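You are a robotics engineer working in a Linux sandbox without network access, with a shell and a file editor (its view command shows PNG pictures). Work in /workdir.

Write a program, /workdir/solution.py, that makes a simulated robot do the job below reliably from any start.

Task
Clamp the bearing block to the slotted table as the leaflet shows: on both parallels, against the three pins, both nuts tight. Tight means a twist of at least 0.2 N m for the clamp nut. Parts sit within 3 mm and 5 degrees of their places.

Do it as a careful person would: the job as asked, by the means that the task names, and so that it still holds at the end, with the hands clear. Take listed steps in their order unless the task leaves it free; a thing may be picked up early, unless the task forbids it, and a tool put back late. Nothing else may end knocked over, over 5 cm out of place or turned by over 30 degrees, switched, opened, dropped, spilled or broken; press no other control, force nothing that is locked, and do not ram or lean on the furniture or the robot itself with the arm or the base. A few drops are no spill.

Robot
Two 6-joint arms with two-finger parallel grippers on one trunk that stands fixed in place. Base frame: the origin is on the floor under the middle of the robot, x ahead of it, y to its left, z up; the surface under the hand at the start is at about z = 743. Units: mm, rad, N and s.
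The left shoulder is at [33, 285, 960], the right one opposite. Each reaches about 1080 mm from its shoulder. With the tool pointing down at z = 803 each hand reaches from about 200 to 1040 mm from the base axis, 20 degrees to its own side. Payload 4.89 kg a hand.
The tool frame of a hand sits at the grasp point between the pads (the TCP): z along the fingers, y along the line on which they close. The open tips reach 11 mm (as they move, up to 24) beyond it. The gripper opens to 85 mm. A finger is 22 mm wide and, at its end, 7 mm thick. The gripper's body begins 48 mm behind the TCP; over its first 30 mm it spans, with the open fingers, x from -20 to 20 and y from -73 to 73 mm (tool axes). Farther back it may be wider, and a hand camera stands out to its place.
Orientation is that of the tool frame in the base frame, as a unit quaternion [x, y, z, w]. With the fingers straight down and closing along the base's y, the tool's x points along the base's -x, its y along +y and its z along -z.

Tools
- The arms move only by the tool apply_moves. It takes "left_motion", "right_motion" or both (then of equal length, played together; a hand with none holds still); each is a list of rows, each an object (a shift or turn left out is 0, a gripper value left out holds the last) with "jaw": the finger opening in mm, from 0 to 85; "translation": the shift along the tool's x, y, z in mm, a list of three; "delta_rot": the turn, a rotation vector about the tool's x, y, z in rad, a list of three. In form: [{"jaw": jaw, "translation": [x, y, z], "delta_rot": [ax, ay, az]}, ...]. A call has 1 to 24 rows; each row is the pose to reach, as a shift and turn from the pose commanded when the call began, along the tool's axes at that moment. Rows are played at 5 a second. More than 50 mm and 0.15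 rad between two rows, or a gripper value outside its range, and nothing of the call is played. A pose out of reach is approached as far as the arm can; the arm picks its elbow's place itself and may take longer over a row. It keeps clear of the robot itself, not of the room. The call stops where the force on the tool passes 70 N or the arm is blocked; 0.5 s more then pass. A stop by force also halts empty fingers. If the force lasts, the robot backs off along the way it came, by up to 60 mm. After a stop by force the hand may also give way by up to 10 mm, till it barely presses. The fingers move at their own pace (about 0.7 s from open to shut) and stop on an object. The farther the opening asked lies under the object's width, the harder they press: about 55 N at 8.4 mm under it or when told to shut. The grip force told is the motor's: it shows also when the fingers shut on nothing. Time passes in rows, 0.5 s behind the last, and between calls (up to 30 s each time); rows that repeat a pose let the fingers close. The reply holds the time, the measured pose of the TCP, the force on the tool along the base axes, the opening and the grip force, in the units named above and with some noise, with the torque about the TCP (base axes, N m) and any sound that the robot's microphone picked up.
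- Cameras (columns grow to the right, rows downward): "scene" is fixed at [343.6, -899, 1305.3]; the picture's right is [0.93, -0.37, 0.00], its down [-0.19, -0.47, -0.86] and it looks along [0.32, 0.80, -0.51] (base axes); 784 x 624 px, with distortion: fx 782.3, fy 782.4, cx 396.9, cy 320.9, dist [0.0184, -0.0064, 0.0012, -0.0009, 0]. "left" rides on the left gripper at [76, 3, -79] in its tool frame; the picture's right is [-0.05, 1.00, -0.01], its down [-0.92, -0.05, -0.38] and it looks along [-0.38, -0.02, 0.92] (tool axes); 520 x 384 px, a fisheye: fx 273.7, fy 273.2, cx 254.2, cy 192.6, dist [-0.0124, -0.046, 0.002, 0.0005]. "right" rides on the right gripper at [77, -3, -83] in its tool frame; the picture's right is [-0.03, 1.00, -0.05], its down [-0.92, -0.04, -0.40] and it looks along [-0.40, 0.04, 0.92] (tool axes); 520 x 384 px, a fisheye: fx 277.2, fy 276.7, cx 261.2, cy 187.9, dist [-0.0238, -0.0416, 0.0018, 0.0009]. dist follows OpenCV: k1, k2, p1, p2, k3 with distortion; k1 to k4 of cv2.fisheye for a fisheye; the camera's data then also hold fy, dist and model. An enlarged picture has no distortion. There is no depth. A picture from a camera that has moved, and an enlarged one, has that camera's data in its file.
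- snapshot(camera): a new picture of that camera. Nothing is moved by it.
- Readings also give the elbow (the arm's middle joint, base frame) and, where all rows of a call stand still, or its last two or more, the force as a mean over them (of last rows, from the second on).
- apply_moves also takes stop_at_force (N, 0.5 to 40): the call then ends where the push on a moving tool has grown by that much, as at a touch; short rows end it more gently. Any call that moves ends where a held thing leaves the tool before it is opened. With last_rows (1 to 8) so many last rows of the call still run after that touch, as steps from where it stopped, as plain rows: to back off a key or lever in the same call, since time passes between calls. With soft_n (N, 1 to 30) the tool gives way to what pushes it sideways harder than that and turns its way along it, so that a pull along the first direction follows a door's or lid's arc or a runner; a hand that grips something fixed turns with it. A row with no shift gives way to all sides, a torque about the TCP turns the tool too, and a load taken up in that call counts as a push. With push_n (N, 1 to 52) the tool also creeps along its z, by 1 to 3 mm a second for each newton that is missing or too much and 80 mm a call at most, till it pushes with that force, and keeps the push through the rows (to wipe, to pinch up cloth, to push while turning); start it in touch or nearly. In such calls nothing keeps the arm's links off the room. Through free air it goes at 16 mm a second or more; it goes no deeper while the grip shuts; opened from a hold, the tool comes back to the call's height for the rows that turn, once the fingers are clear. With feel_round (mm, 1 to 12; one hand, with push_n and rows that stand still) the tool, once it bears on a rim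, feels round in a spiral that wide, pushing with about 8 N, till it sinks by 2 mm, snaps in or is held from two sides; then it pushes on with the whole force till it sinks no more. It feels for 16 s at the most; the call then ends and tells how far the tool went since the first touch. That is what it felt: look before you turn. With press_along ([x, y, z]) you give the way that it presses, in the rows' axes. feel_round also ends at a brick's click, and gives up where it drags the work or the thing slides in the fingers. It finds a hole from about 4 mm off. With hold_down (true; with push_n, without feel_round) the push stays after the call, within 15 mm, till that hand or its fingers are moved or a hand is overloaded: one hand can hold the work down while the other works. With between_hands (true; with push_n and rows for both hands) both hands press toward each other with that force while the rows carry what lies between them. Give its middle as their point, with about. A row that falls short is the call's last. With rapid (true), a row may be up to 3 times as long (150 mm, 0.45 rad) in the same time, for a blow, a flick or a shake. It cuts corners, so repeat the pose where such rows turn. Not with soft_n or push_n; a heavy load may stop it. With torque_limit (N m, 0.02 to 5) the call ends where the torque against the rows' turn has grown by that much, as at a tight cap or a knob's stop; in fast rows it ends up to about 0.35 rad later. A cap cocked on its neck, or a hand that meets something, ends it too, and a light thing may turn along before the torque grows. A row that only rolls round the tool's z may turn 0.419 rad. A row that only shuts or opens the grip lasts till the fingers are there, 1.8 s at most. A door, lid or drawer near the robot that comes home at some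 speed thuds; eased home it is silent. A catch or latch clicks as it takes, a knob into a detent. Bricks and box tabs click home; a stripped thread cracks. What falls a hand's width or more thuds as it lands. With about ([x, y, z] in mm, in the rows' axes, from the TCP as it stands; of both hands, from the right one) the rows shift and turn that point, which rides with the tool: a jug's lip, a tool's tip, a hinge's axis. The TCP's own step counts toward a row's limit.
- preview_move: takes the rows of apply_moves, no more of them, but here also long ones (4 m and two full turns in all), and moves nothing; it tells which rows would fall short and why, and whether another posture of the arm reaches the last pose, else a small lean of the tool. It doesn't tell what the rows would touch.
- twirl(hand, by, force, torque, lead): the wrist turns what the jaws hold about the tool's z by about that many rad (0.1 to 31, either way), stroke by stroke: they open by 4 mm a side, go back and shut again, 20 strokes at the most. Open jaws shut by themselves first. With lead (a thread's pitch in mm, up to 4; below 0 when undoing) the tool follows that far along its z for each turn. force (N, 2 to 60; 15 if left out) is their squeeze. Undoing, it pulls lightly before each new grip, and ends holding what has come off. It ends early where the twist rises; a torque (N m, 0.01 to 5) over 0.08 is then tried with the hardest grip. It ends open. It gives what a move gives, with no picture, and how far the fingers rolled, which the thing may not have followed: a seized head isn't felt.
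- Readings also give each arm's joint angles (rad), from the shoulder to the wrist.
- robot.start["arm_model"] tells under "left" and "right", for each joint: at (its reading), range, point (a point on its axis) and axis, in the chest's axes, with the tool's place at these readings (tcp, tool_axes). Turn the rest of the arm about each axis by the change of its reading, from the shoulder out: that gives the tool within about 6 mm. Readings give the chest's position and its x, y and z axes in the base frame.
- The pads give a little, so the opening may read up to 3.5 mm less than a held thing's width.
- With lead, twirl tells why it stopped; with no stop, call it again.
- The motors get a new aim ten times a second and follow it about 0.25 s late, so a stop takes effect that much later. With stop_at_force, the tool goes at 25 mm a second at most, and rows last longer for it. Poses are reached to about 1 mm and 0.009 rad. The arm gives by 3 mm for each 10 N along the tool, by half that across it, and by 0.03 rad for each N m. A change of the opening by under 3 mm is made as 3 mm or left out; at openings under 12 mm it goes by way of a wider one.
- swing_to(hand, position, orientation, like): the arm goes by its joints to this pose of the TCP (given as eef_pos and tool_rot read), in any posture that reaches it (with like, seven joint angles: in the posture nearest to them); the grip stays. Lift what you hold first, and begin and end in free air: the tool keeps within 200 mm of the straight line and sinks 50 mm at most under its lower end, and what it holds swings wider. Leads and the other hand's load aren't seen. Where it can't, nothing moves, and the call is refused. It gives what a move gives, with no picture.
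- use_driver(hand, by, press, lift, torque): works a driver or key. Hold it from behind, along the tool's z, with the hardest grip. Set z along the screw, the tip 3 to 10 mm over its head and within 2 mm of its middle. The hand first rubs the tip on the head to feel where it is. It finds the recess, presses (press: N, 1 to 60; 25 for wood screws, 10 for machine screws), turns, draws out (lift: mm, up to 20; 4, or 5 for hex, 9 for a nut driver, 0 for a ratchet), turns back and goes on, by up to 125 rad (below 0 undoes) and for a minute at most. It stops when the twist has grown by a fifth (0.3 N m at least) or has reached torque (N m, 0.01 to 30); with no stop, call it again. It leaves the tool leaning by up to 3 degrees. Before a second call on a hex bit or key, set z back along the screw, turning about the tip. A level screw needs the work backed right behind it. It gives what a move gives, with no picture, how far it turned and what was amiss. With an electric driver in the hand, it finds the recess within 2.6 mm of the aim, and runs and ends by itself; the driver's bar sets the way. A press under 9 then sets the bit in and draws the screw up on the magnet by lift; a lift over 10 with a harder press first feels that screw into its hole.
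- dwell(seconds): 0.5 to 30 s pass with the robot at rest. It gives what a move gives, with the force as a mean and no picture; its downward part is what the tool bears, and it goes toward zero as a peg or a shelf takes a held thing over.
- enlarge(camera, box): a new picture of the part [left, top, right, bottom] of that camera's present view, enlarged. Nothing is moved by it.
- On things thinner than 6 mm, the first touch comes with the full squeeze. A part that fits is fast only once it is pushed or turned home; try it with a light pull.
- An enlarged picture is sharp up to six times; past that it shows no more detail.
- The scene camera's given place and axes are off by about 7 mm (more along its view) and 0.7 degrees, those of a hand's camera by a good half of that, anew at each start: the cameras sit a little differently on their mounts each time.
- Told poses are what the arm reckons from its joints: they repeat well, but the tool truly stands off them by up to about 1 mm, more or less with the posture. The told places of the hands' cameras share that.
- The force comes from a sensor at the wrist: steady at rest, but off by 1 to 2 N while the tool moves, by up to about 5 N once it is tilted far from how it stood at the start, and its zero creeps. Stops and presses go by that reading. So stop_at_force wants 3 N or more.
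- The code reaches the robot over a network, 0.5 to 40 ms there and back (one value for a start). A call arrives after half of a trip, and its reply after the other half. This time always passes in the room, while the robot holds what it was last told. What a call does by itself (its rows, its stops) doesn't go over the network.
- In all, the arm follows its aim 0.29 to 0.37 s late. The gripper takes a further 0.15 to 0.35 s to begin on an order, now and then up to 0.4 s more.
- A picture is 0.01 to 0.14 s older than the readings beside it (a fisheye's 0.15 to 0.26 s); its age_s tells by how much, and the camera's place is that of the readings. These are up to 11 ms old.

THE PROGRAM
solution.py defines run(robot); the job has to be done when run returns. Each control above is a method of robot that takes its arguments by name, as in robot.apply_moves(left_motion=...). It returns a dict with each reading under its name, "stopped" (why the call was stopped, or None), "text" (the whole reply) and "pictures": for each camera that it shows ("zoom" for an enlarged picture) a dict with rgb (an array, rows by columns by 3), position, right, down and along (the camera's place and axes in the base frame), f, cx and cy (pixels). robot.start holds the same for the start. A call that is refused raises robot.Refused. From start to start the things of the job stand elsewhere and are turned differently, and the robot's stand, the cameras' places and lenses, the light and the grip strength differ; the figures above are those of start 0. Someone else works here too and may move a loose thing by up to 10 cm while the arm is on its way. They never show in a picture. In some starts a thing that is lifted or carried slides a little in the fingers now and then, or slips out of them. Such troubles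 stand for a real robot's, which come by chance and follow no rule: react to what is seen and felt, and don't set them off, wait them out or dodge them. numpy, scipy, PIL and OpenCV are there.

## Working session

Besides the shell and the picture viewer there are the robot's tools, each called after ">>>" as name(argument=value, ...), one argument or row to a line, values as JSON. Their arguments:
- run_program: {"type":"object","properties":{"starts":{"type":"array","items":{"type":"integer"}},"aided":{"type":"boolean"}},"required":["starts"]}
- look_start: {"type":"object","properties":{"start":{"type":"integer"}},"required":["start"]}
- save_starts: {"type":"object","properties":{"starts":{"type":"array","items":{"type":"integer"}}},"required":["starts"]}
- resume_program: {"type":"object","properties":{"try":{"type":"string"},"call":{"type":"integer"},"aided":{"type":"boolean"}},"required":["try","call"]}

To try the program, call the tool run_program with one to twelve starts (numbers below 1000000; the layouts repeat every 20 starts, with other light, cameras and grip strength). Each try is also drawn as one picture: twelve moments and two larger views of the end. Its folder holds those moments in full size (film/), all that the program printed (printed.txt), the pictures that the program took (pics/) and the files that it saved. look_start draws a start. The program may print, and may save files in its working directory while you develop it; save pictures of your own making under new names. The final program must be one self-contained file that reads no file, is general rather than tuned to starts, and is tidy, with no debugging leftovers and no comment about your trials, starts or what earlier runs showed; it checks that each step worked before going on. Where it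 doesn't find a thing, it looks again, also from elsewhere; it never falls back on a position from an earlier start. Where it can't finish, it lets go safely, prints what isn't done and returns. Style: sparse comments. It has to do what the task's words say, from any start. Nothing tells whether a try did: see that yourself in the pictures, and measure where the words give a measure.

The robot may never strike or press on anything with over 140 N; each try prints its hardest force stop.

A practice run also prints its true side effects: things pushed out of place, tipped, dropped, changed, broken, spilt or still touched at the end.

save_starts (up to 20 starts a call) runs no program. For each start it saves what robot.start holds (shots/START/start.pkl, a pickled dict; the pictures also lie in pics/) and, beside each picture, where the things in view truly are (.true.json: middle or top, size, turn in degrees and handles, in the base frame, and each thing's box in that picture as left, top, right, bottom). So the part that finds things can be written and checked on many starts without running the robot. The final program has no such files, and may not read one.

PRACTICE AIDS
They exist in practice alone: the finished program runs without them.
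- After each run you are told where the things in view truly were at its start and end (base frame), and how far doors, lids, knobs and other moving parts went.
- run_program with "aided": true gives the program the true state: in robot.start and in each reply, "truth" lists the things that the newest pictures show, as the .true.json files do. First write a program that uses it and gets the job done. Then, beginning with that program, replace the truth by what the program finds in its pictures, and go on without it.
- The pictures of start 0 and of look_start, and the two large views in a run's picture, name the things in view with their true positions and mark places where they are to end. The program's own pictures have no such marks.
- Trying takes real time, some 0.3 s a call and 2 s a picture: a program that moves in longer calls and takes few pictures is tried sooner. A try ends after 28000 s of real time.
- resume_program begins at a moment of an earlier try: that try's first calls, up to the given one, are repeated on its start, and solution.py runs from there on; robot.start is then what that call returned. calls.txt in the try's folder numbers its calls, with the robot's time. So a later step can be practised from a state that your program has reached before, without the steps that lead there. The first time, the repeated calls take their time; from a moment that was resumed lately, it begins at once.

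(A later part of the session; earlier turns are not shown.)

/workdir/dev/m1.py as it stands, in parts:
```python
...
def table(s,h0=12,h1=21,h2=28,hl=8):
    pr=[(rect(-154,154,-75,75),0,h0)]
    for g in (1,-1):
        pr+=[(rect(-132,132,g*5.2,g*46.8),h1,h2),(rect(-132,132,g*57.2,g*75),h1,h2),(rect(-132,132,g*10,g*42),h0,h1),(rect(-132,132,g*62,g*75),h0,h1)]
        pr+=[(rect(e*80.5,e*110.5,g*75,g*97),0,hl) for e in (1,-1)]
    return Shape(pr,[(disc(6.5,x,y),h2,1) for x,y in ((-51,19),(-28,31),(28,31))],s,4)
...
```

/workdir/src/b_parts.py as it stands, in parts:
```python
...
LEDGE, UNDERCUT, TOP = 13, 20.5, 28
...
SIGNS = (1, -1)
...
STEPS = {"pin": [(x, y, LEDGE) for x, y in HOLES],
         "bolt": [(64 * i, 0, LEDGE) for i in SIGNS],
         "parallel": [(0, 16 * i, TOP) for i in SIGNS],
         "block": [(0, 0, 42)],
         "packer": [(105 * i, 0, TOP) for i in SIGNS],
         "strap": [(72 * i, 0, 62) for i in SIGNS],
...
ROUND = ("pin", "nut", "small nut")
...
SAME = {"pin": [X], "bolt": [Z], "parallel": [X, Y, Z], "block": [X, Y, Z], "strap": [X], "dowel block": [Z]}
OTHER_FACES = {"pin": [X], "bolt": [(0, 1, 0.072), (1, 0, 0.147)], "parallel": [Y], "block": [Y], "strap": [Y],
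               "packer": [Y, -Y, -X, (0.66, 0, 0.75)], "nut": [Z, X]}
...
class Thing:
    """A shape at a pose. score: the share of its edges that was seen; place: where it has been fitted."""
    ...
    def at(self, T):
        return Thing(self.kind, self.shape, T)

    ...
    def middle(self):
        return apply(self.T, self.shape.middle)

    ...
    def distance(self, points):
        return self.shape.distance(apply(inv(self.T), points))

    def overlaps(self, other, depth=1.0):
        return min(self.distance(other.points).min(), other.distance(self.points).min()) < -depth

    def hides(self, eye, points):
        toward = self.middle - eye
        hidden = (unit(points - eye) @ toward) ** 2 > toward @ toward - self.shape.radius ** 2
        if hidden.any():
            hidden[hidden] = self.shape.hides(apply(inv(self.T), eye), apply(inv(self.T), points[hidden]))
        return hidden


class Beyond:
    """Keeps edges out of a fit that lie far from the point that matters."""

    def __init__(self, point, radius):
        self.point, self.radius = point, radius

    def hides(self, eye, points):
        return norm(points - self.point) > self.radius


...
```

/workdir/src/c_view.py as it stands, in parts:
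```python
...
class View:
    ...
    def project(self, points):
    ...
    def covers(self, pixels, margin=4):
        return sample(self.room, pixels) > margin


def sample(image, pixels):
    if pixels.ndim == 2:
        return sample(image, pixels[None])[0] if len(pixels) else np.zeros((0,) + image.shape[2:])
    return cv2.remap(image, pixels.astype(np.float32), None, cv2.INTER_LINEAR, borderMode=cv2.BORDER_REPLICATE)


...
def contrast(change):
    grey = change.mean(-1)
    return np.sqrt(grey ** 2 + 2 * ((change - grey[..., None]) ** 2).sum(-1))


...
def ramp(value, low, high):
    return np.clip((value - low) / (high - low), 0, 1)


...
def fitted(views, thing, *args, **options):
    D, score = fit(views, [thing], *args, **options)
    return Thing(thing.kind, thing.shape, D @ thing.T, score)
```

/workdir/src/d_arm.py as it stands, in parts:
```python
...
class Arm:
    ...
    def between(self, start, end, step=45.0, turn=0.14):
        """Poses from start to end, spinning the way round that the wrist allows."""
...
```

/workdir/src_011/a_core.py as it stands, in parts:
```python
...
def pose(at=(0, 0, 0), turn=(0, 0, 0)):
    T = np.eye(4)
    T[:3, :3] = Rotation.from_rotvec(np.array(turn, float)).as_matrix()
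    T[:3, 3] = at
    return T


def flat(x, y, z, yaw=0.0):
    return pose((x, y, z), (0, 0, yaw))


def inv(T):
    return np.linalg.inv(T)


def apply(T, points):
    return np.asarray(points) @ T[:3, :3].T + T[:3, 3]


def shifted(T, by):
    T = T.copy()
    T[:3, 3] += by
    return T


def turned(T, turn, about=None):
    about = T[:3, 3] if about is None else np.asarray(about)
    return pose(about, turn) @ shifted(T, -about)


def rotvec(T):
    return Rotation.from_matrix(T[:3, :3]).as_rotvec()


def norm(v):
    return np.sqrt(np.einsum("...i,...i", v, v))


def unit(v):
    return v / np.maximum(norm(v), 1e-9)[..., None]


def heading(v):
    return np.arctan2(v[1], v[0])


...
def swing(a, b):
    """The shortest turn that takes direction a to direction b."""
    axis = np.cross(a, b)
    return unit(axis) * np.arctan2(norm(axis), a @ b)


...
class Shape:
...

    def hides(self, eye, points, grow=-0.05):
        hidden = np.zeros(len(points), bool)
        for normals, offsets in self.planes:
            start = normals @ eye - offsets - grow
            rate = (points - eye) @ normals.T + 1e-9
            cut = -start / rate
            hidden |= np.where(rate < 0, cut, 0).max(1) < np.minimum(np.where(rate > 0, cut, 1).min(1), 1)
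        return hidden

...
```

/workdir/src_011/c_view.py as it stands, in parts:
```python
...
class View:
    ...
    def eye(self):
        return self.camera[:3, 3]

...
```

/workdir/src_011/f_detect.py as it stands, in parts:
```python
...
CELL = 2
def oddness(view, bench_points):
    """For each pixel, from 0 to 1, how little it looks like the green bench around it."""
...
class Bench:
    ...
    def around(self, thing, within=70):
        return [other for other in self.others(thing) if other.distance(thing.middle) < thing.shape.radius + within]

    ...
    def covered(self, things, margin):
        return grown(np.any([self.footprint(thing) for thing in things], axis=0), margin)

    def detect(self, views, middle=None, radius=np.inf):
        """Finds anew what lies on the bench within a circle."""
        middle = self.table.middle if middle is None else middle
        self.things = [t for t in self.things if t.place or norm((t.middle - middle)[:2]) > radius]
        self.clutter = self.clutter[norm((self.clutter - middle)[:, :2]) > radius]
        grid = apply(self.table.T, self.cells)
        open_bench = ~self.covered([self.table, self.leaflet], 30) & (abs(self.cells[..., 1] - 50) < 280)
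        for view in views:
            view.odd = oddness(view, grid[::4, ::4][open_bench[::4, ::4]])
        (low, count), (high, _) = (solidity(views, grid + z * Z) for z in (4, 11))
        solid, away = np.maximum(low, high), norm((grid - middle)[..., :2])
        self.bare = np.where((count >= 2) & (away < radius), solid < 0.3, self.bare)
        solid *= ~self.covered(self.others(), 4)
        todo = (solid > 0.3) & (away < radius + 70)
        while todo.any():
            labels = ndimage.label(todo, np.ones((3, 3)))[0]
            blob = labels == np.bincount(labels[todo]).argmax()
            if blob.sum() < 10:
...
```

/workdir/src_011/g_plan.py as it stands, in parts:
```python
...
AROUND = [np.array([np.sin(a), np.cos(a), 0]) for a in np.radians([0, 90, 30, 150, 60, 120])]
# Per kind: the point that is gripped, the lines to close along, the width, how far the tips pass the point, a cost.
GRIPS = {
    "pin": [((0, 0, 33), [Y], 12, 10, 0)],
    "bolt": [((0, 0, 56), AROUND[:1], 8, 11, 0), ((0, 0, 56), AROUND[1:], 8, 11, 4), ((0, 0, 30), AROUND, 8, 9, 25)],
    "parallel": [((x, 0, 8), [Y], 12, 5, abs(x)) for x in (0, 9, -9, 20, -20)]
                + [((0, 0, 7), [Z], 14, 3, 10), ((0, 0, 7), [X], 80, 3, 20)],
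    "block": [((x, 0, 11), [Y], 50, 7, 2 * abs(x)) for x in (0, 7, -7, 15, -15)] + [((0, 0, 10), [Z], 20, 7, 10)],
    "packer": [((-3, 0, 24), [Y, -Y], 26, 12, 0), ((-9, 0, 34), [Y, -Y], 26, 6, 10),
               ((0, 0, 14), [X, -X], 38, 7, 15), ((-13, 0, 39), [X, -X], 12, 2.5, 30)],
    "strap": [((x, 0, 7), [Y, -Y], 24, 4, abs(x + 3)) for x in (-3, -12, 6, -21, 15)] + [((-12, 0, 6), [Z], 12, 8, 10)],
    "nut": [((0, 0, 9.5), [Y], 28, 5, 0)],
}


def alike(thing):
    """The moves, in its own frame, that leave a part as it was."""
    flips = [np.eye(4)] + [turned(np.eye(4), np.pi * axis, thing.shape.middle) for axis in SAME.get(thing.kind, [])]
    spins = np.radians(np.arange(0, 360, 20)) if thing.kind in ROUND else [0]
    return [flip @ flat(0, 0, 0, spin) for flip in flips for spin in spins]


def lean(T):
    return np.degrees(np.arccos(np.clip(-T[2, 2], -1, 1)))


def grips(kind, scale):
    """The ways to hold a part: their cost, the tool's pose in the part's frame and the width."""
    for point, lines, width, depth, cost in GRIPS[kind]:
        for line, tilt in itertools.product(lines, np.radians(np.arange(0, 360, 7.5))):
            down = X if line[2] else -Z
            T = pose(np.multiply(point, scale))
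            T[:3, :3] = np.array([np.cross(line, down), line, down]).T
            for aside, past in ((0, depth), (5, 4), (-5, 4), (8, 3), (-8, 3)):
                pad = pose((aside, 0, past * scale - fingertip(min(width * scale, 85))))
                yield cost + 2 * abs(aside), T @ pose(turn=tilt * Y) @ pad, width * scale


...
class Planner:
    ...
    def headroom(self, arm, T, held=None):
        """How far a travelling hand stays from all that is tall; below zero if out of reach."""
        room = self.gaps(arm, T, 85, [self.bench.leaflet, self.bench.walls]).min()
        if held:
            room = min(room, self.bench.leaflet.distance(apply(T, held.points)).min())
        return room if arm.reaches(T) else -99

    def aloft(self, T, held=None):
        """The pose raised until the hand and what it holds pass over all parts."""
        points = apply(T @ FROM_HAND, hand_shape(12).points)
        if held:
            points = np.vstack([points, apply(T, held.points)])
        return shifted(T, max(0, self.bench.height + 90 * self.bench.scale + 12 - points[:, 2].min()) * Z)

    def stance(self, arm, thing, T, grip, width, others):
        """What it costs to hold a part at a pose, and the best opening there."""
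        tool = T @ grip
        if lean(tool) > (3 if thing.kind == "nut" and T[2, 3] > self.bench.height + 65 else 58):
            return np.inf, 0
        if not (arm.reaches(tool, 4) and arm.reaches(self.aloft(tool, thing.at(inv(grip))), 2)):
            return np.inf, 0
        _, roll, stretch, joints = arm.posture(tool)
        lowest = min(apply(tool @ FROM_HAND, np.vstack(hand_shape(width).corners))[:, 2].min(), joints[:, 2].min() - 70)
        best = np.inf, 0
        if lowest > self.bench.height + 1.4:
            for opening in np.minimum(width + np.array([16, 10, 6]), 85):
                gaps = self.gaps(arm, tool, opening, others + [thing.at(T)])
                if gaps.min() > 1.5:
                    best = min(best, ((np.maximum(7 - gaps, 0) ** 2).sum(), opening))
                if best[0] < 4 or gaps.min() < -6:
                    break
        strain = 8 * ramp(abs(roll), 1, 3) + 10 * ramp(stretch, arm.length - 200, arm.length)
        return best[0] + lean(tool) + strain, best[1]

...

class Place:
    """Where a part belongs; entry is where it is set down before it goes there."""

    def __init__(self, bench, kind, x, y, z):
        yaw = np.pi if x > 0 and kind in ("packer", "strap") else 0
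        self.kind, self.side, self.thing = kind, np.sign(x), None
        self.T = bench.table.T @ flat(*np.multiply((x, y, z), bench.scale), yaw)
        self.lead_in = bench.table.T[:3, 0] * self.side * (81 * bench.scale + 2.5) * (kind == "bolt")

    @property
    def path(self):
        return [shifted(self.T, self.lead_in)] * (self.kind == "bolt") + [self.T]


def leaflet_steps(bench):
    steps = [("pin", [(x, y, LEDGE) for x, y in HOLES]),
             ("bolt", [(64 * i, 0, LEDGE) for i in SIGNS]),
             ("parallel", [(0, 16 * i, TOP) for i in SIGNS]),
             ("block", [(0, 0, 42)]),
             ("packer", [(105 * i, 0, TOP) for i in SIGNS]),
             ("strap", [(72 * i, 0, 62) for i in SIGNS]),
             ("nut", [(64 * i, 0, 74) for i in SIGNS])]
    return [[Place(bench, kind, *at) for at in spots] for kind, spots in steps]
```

```bash
cd /workdir && cat > src/f_hull.py <<'EOF'


# ---------------------------------------------------------------- finding a part that has fallen anyhow

VOXEL = 3


def change(view, before, points):
    """For each pixel, from 0 to 1, how much it differs from an earlier picture taken from about the same place."""
    now, then = view.project(points), before.project(points)
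    warp = np.linalg.lstsq(np.c_[now, np.ones(len(now))], then, rcond=None)[0].T
    old = cv2.warpAffine(before.tones, warp, view.room.shape[::-1], flags=cv2.INTER_LINEAR | cv2.WARP_INVERSE_MAP,
                         borderMode=cv2.BORDER_REPLICATE)
    new = view.tones - np.median(sample(view.tones - old, now), axis=0)
    return ramp(contrast(new - np.clip(new, cv2.erode(old, None), cv2.dilate(old, None))), 0.02, 0.1)


class Hull:
    """The space in which the views show something that no known thing accounts for.

    earlier: views from the same places, if there are any; shown: the things that were there then.
    """

    def __init__(self, bench, views, middle, reach, earlier=(), shown=()):
        self.bench, self.views = bench, views
        self.corner = shifted(bench.table.T, (middle - bench.table.middle) * [1, 1, 0]) @ flat(*-reach, VOXEL / 2)
        size = (np.r_[2 * reach, 111] / VOXEL).astype(int)
        grid = apply(self.corner, VOXEL * np.indices(size).reshape(3, size[0], -1).transpose(1, 2, 0))
        bench.mark_odd(views)
        for view, before in zip(views, earlier):
            view.odd = np.minimum(view.odd, change(view, before, bench.table.points))
        odd, seen = np.zeros((2, len(views)) + grid.shape[:2], np.float32)
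        for i, view in enumerate(views):
            pixels = view.project(grid)
            odd[i], seen[i] = sample(view.odd, pixels), view.covers(pixels)
        some = (odd * seen).sum(0) > 1.2
        points, odd, seen = grid[some], odd[:, some], seen[:, some] > 0
        for view, clear in zip(views, seen):
            rays = points - view.eye
            behind = view.eye + rays * (bench.height - view.eye[2]) / rays[:, 2:]
            for thing in bench.others():
                ends, grow = (points, 0) if thing in shown else (behind, 1.5)
                clear[clear] = ~thing.hides(view.eye, ends[clear], grow)
        count = seen.sum(0)
        self.solid = np.zeros(size, np.float32)
        self.solid[some.reshape(size)] = ramp((odd * seen).sum(0) / (count + 0.4), 0.45, 0.85) * (count > 1)

    def value(self, points):
        index = np.moveaxis(apply(inv(self.corner), points), -1, 0) / VOXEL
        return ndimage.map_coordinates(self.solid, index, order=1)

    def guesses(self, shape, count=2000):
        """Poses that put a shape's skin into the hull and its surroundings outside it, the best first."""
        random = np.random.default_rng(0)
        seeds = VOXEL * np.argwhere(ndimage.uniform_filter(self.solid, 3) > 0.45)
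        if not len(seeds):
            return []
        cloud = random.uniform(shape.low - 7, shape.high + 7, (5000, 3))
        depth = shape.distance(cloud)
        probes = np.vstack([cloud[abs(depth + 2) < 2][:100], cloud[abs(depth - 5) < 2][:100]]) - shape.middle

        def merit(turns, middles):
            values = self.value(probes @ turns.transpose(0, 2, 1) + middles[:, None])
            return values[:, :100].mean(1) - 0.5 * values[:, 100:].mean(1)

        turns = Rotation.from_quat(random.normal(size=(count, 4))).as_matrix()
        middles = apply(self.corner, random.choice(seeds, count))
        merits = merit(turns, middles)
        for spread in np.geomspace(8, 1, 45):
            steps = random.normal(0, spread, (2, len(merits), 3))
            tried = Rotation.from_rotvec(steps[0] / 25).as_matrix() @ turns, middles + steps[1]
            new = merit(*tried)
            better = new > merits
            turns[better], middles[better], merits[better] = tried[0][better], tried[1][better], new[better]
            keep = np.argsort(-merits)[:int(0.95 * len(merits))]
            turns, middles, merits = turns[keep], middles[keep], merits[keep]
        return [pose(middle, rotvec(turn)) @ pose(-shape.middle) for turn, middle in zip(turns, middles)]

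    def sharpened(self, thing):
        sigma, others = (5, 5, 5, 0.2, 0.2, 0.2), self.bench.around(thing, 40)
        thing = fitted(self.views, thing, sigma, (7, 4), others, against_bench=True)
        return fitted(self.views, thing, sigma, (3, 2, 1.5), others)

    def merit(self, thing):
        sunk = any(thing.overlaps(other, 2.5) for other in self.bench.around(thing, 0) if other.kind != "bolt")
        return thing.score + 0.3 * self.value(thing.points).mean() - 0.2 * sunk

    def find(self, kind):
        shape, tried = self.bench.shapes[kind], []
        for T in self.guesses(shape):
            guess = Thing(kind, shape, T)
            if len(tried) < 14 and all(other.distance(guess.points[::3]).max() > 3 for other in tried):
                tried.append(guess)
        found = sorted(map(self.sharpened, tried), key=self.merit)[-2:]
        found += [self.sharpened(thing.at(turned(thing.T, turn * thing.T[:3, axis], thing.middle)))
                  for thing in found for axis, turn in ((0, np.pi / 2), (0, np.pi), (1, np.pi), (2, np.pi / 2))]
        best = max(found, key=self.merit, default=None)
        return self.bench.settled(self.views, best) if best and self.merit(best) > 0.62 else None
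EOF
python3 - <<'EOF'
from dev.ed import *
sub('b_parts.py','''    def hides(self, eye, points):
        toward = self.middle - eye
        hidden = (unit(points - eye) @ toward) ** 2 > toward @ toward - self.shape.radius ** 2
        if hidden.any():
            hidden[hidden] = self.shape.hides(apply(inv(self.T), eye), apply(inv(self.T), points[hidden]))''','''    def hides(self, eye, points, grow=-0.05):
        toward = self.middle - eye
        hidden = (unit(points - eye) @ toward) ** 2 > toward @ toward - (self.shape.radius + grow) ** 2
        if hidden.any():
            hidden[hidden] = self.shape.hides(apply(inv(self.T), eye), apply(inv(self.T), points[hidden]), grow)''')
sub('f_detect.py','''    def detect(self, views, middle=None, radius=np.inf):''','''    def over_table(self, point, margin=0.0):
        return (abs(apply(inv(self.table.T), point))[:2] < np.multiply((154, 75), self.scale) + margin).all()

    def missing(self):
        return [kind for kind, spots in STEPS.items() for _ in spots[sum(t.kind == kind for t in self.things):]]

    def above(self, thing):
        """The parts that a part would meet on its way straight up."""
        raised = [thing.at(shifted(thing.T, z * Z)) for z in (2, 8, 16, 26, 38, 50)]
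        return [other for other in self.around(thing, 50)
                if other.kind in STEPS and any(other.overlaps(ghost) for ghost in raised)]

    def burden(self, thing):
        return [other for other in self.above(thing) if other.middle[2] > thing.middle[2]
                and not (other.place and other.kind in ("pin", "bolt"))]

    def settled(self, views, thing):
        """The part laid onto a level surface, if it nearly lies so; a round one gets its y axis level."""
        T, shape = thing.T, thing.shape
        if thing.kind in ROUND:
            T = T @ flat(0, 0, 0, heading(-T[2]))
        for S, face in itertools.product(flips(thing), [-Z] + OTHER_FACES[thing.kind]):
            tilt = swing((T @ S)[:3, :3] @ unit(np.array(face, float)), -Z)
            level = thing.at(turned(T @ S, tilt, thing.middle))
            gaps = self.height + self.scale * np.array([0, LEDGE, TOP, 42, 62]) - level.points[:, 2].min()
            if norm(tilt) < 0.1 and abs(gaps).min() < 1.5:
                level.T = shifted(level.T, min(gaps, key=abs) * Z)
                level = fitted(views, level, (2, 2, 0, 0, 0, 0.05), (2, 1.5), self.around(level))
                if level.score > thing.score - 0.06:
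                    return level
        return Thing(thing.kind, shape, T, thing.score)

    def mark_odd(self, views):
        open_bench = ~self.covered([self.table, self.leaflet], 30) & (abs(self.cells[..., 1] - 50) < 280)
        for view in views:
            view.odd = oddness(view, apply(self.table.T, self.cells[::4, ::4][open_bench[::4, ::4]]))

    def detect(self, views, middle=None, radius=np.inf):''',
'''        self.things = [t for t in self.things if t.place or norm((t.middle - middle)[:2]) > radius]''',
'''        self.things = [t for t in self.things if self.over_table(t.middle) or norm((t.middle - middle)[:2]) > radius]''',
'''        open_bench = ~self.covered([self.table, self.leaflet], 30) & (abs(self.cells[..., 1] - 50) < 280)
        for view in views:
            view.odd = oddness(view, grid[::4, ::4][open_bench[::4, ::4]])
''','''        self.mark_odd(views)
''')
sub('b_parts.py','''class Beyond:''','''def flips(thing):
    return [np.eye(4)] + [turned(np.eye(4), np.pi * axis, thing.shape.middle) for axis in SAME.get(thing.kind, [])]


def alike(thing):
    """The moves, in its own frame, that leave a part as it was."""
    spins = np.radians(np.arange(0, 360, 20)) if thing.kind in ROUND else [0]
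    return [flip @ flat(0, 0, 0, spin) for flip in flips(thing) for spin in spins]


class Beyond:''')
cut('g_plan.py','def alike(thing):','def lean(T):','')
cut('g_plan.py','GRIPS = {','def lean(T):','''GRIPS = {
    "pin": [((0, 0, 33), [Y], 12, 10, 0), ((0, 0, 21), [Z], 41, 3, 40)],
    "bolt": [((0, 0, 56), AROUND[:1], 8, 11, 0), ((0, 0, 56), AROUND[1:], 8, 11, 4), ((0, 0, 30), AROUND, 8, 9, 25),
             ((0, 0, 3), [X], 26, 3, 60), ((0, 0, 3), [Y], 17, 3, 60)],
    "parallel": [((x, 0, 8), [Y], 12, 5, abs(x)) for x in (0, 9, -9, 20, -20, 32, -32)]
                + [((x, 0, 7), [Z], 14, 3, 10 + abs(x)) for x in (0, 25, -25)] + [((0, 0, 7), [X], 80, 3, 20)],
    "block": [((x, 0, 11), [Y], 50, 7, 2 * abs(x)) for x in (0, 7, -7, 15, -15)] + [((0, 0, 10), [Z], 20, 7, 10)],
    "packer": [((-3, 0, 24), [Y, -Y], 26, 12, 0), ((-9, 0, 34), [Y, -Y], 26, 6, 10), ((0, 0, 11), [Y, -Y], 26, 6, 25),
               ((0, 0, 14), [X, -X], 38, 7, 15), ((-13, 0, 39), [X, -X], 12, 2.5, 30)],
    "strap": [((x, 0, 7), [Y, -Y], 24, 4, abs(x + 3)) for x in (-3, -12, 6, -21, 15)]
             + [((-12, 0, 6), [Z], 12, 8, 10), ((0, 0, 6), [X], 76, 3, 30)],
    "nut": [((0, 0, 9.5), [Y], 28, 5, 0), ((0, 0, 6.5), [Y], 28, 4, 20), ((8, 0, 7), [Z], 14, 3, 40)],
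}


''')
sub('g_plan.py','''            for aside, past in ((0, depth), (5, 4), (-5, 4), (8, 3), (-8, 3)):''','''            for aside, past, extra in ((0, depth, 0), (5, 4, 10), (-5, 4, 10), (8, 3, 16), (-8, 3, 16), (0, 1, 60)):''',
'yield cost + 2 * abs(aside), T','yield cost + extra, T',
'''    def stance(self,''','''    def route(self, arm, target, held=None):
        """Up and across over all parts, clear of the leaflet; a load goes round the table rather than over it."""
        bench = self.bench
        up, over = (self.aloft(T, held) for T in (arm.aim, target))
        direct = arm.between(up, over, 5, 0.02)
        start, end, home = (apply(inv(bench.table.T), T[:3, 3])[:2] for T in (up, over, arm.rest))
        inward = unit(home - (start + end) / 2)
        ways = [[]] + [[(start + end) / 2 + by * inward] for by in (50, 110, 180)]
        ways += [[start + by * inward, end + by * inward] for by in (60, 130)]
        risk = np.ones(bench.bare.shape, np.float32)
        if held:
            risk += 5 * bench.covered([bench.table], 10) + 3 * bench.covered([bench.table], 45)
            risk += 3 * bench.covered(bench.others(), 25)
            ring = [(215 * i, y) for i in SIGNS for y in (-150, 0, 140)] + [(end[0], -150), (end[0], 140)]
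            ways += [way for n in (1, 2) for way in itertools.permutations(ring, n)]

        def cost(way):
            corners = np.array([start, *way, end])
            cells = (np.linspace(corners[:-1], corners[1:], 50) - bench.cells[0, 0, :2]) / CELL
            return norm(np.diff(corners, axis=0)) @ sample(risk, cells[..., ::-1]).mean(0)

        def stations(way):
            corners = apply(bench.table.T, np.c_[[start, *way, end], np.zeros(len(way) + 2)])
            gone = np.cumsum(norm(np.diff(corners, axis=0)) + 1e-6)
            poses = [direct[round(share * (len(direct) - 1))] for share in gone / gone[-1]]
            return [up] + [shifted(T, (at - T[:3, 3]) * [1, 1, 0]) for T, at in zip(poses, corners[1:])]

        def room(route):
            return min(self.headroom(arm, T, held) for a, b in zip(route, route[1:]) for T in arm.between(a, b, 25))

        wanted = min(20, room([up, up]), room([over, over])) - 1
        routes = [stations(way) for way in sorted(ways, key=cost)]
        return next((route for route in routes if room(route) > wanted), None) or max(routes, key=room)

    def stance(self,''')
cut('g_plan.py','class Place:',None,'''class Place:
    """Where a part belongs; a bolt is set down lead_in away from there."""

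    def __init__(self, bench, kind, x, y, z):
        yaw = np.pi if x > 0 and kind in ("packer", "strap") else 0
        self.bench, self.kind, self.side = bench, kind, np.sign(x)
        self.T = bench.table.T @ flat(*np.multiply((x, y, z), bench.scale), yaw)
        self.model = Thing(kind, bench.shapes[kind], self.T)
        self.lead_in = bench.table.T[:3, 0] * self.side * (81 * bench.scale + 2.5)
        self.path = [shifted(self.T, self.lead_in)] * (kind == "bolt") + [self.T]

    @property
    def thing(self):
        return next((thing for thing in self.bench.things if thing.place is self), None)

    def suits(self, thing, shift, turn):
        """Whether a part sits here to within that shift and turn."""
        if self.kind in ROUND:
            turns = [np.arccos(min((thing.T @ S)[2, 2], 1)) for S in flips(thing)]
        else:
            turns = [norm(rotvec(inv(self.T) @ thing.T @ S)) for S in flips(thing)]
        return norm(thing.middle - self.model.middle) < shift and min(turns) < turn

    def engages(self, thing):
        """Whether a bolt stands in this half of the slot, or a nut on this bolt."""
        x, y, z = apply(inv(self.T), thing.T[:3, 3]) / self.bench.scale
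        along = {"bolt": -64 < x * self.side < 80 and z < 3, "nut": abs(x) < 8 and abs(z) < 12}
        return along.get(self.kind, False) and abs(y) < 4 and thing.T[2, 2] > 0.95

    def blockers(self):
        earlier = list(STEPS)[:list(STEPS).index(self.kind) + 1]
        sweep = [shifted(self.T, share * self.lead_in) for share in np.linspace(0, 1, 1 + 4 * (self.kind == "bolt"))]
        return [thing for T in sweep for thing in self.bench.above(self.model.at(T))
                if not (thing.place and thing.kind in earlier)]
''')
EOF
```

```text
(no output)
```

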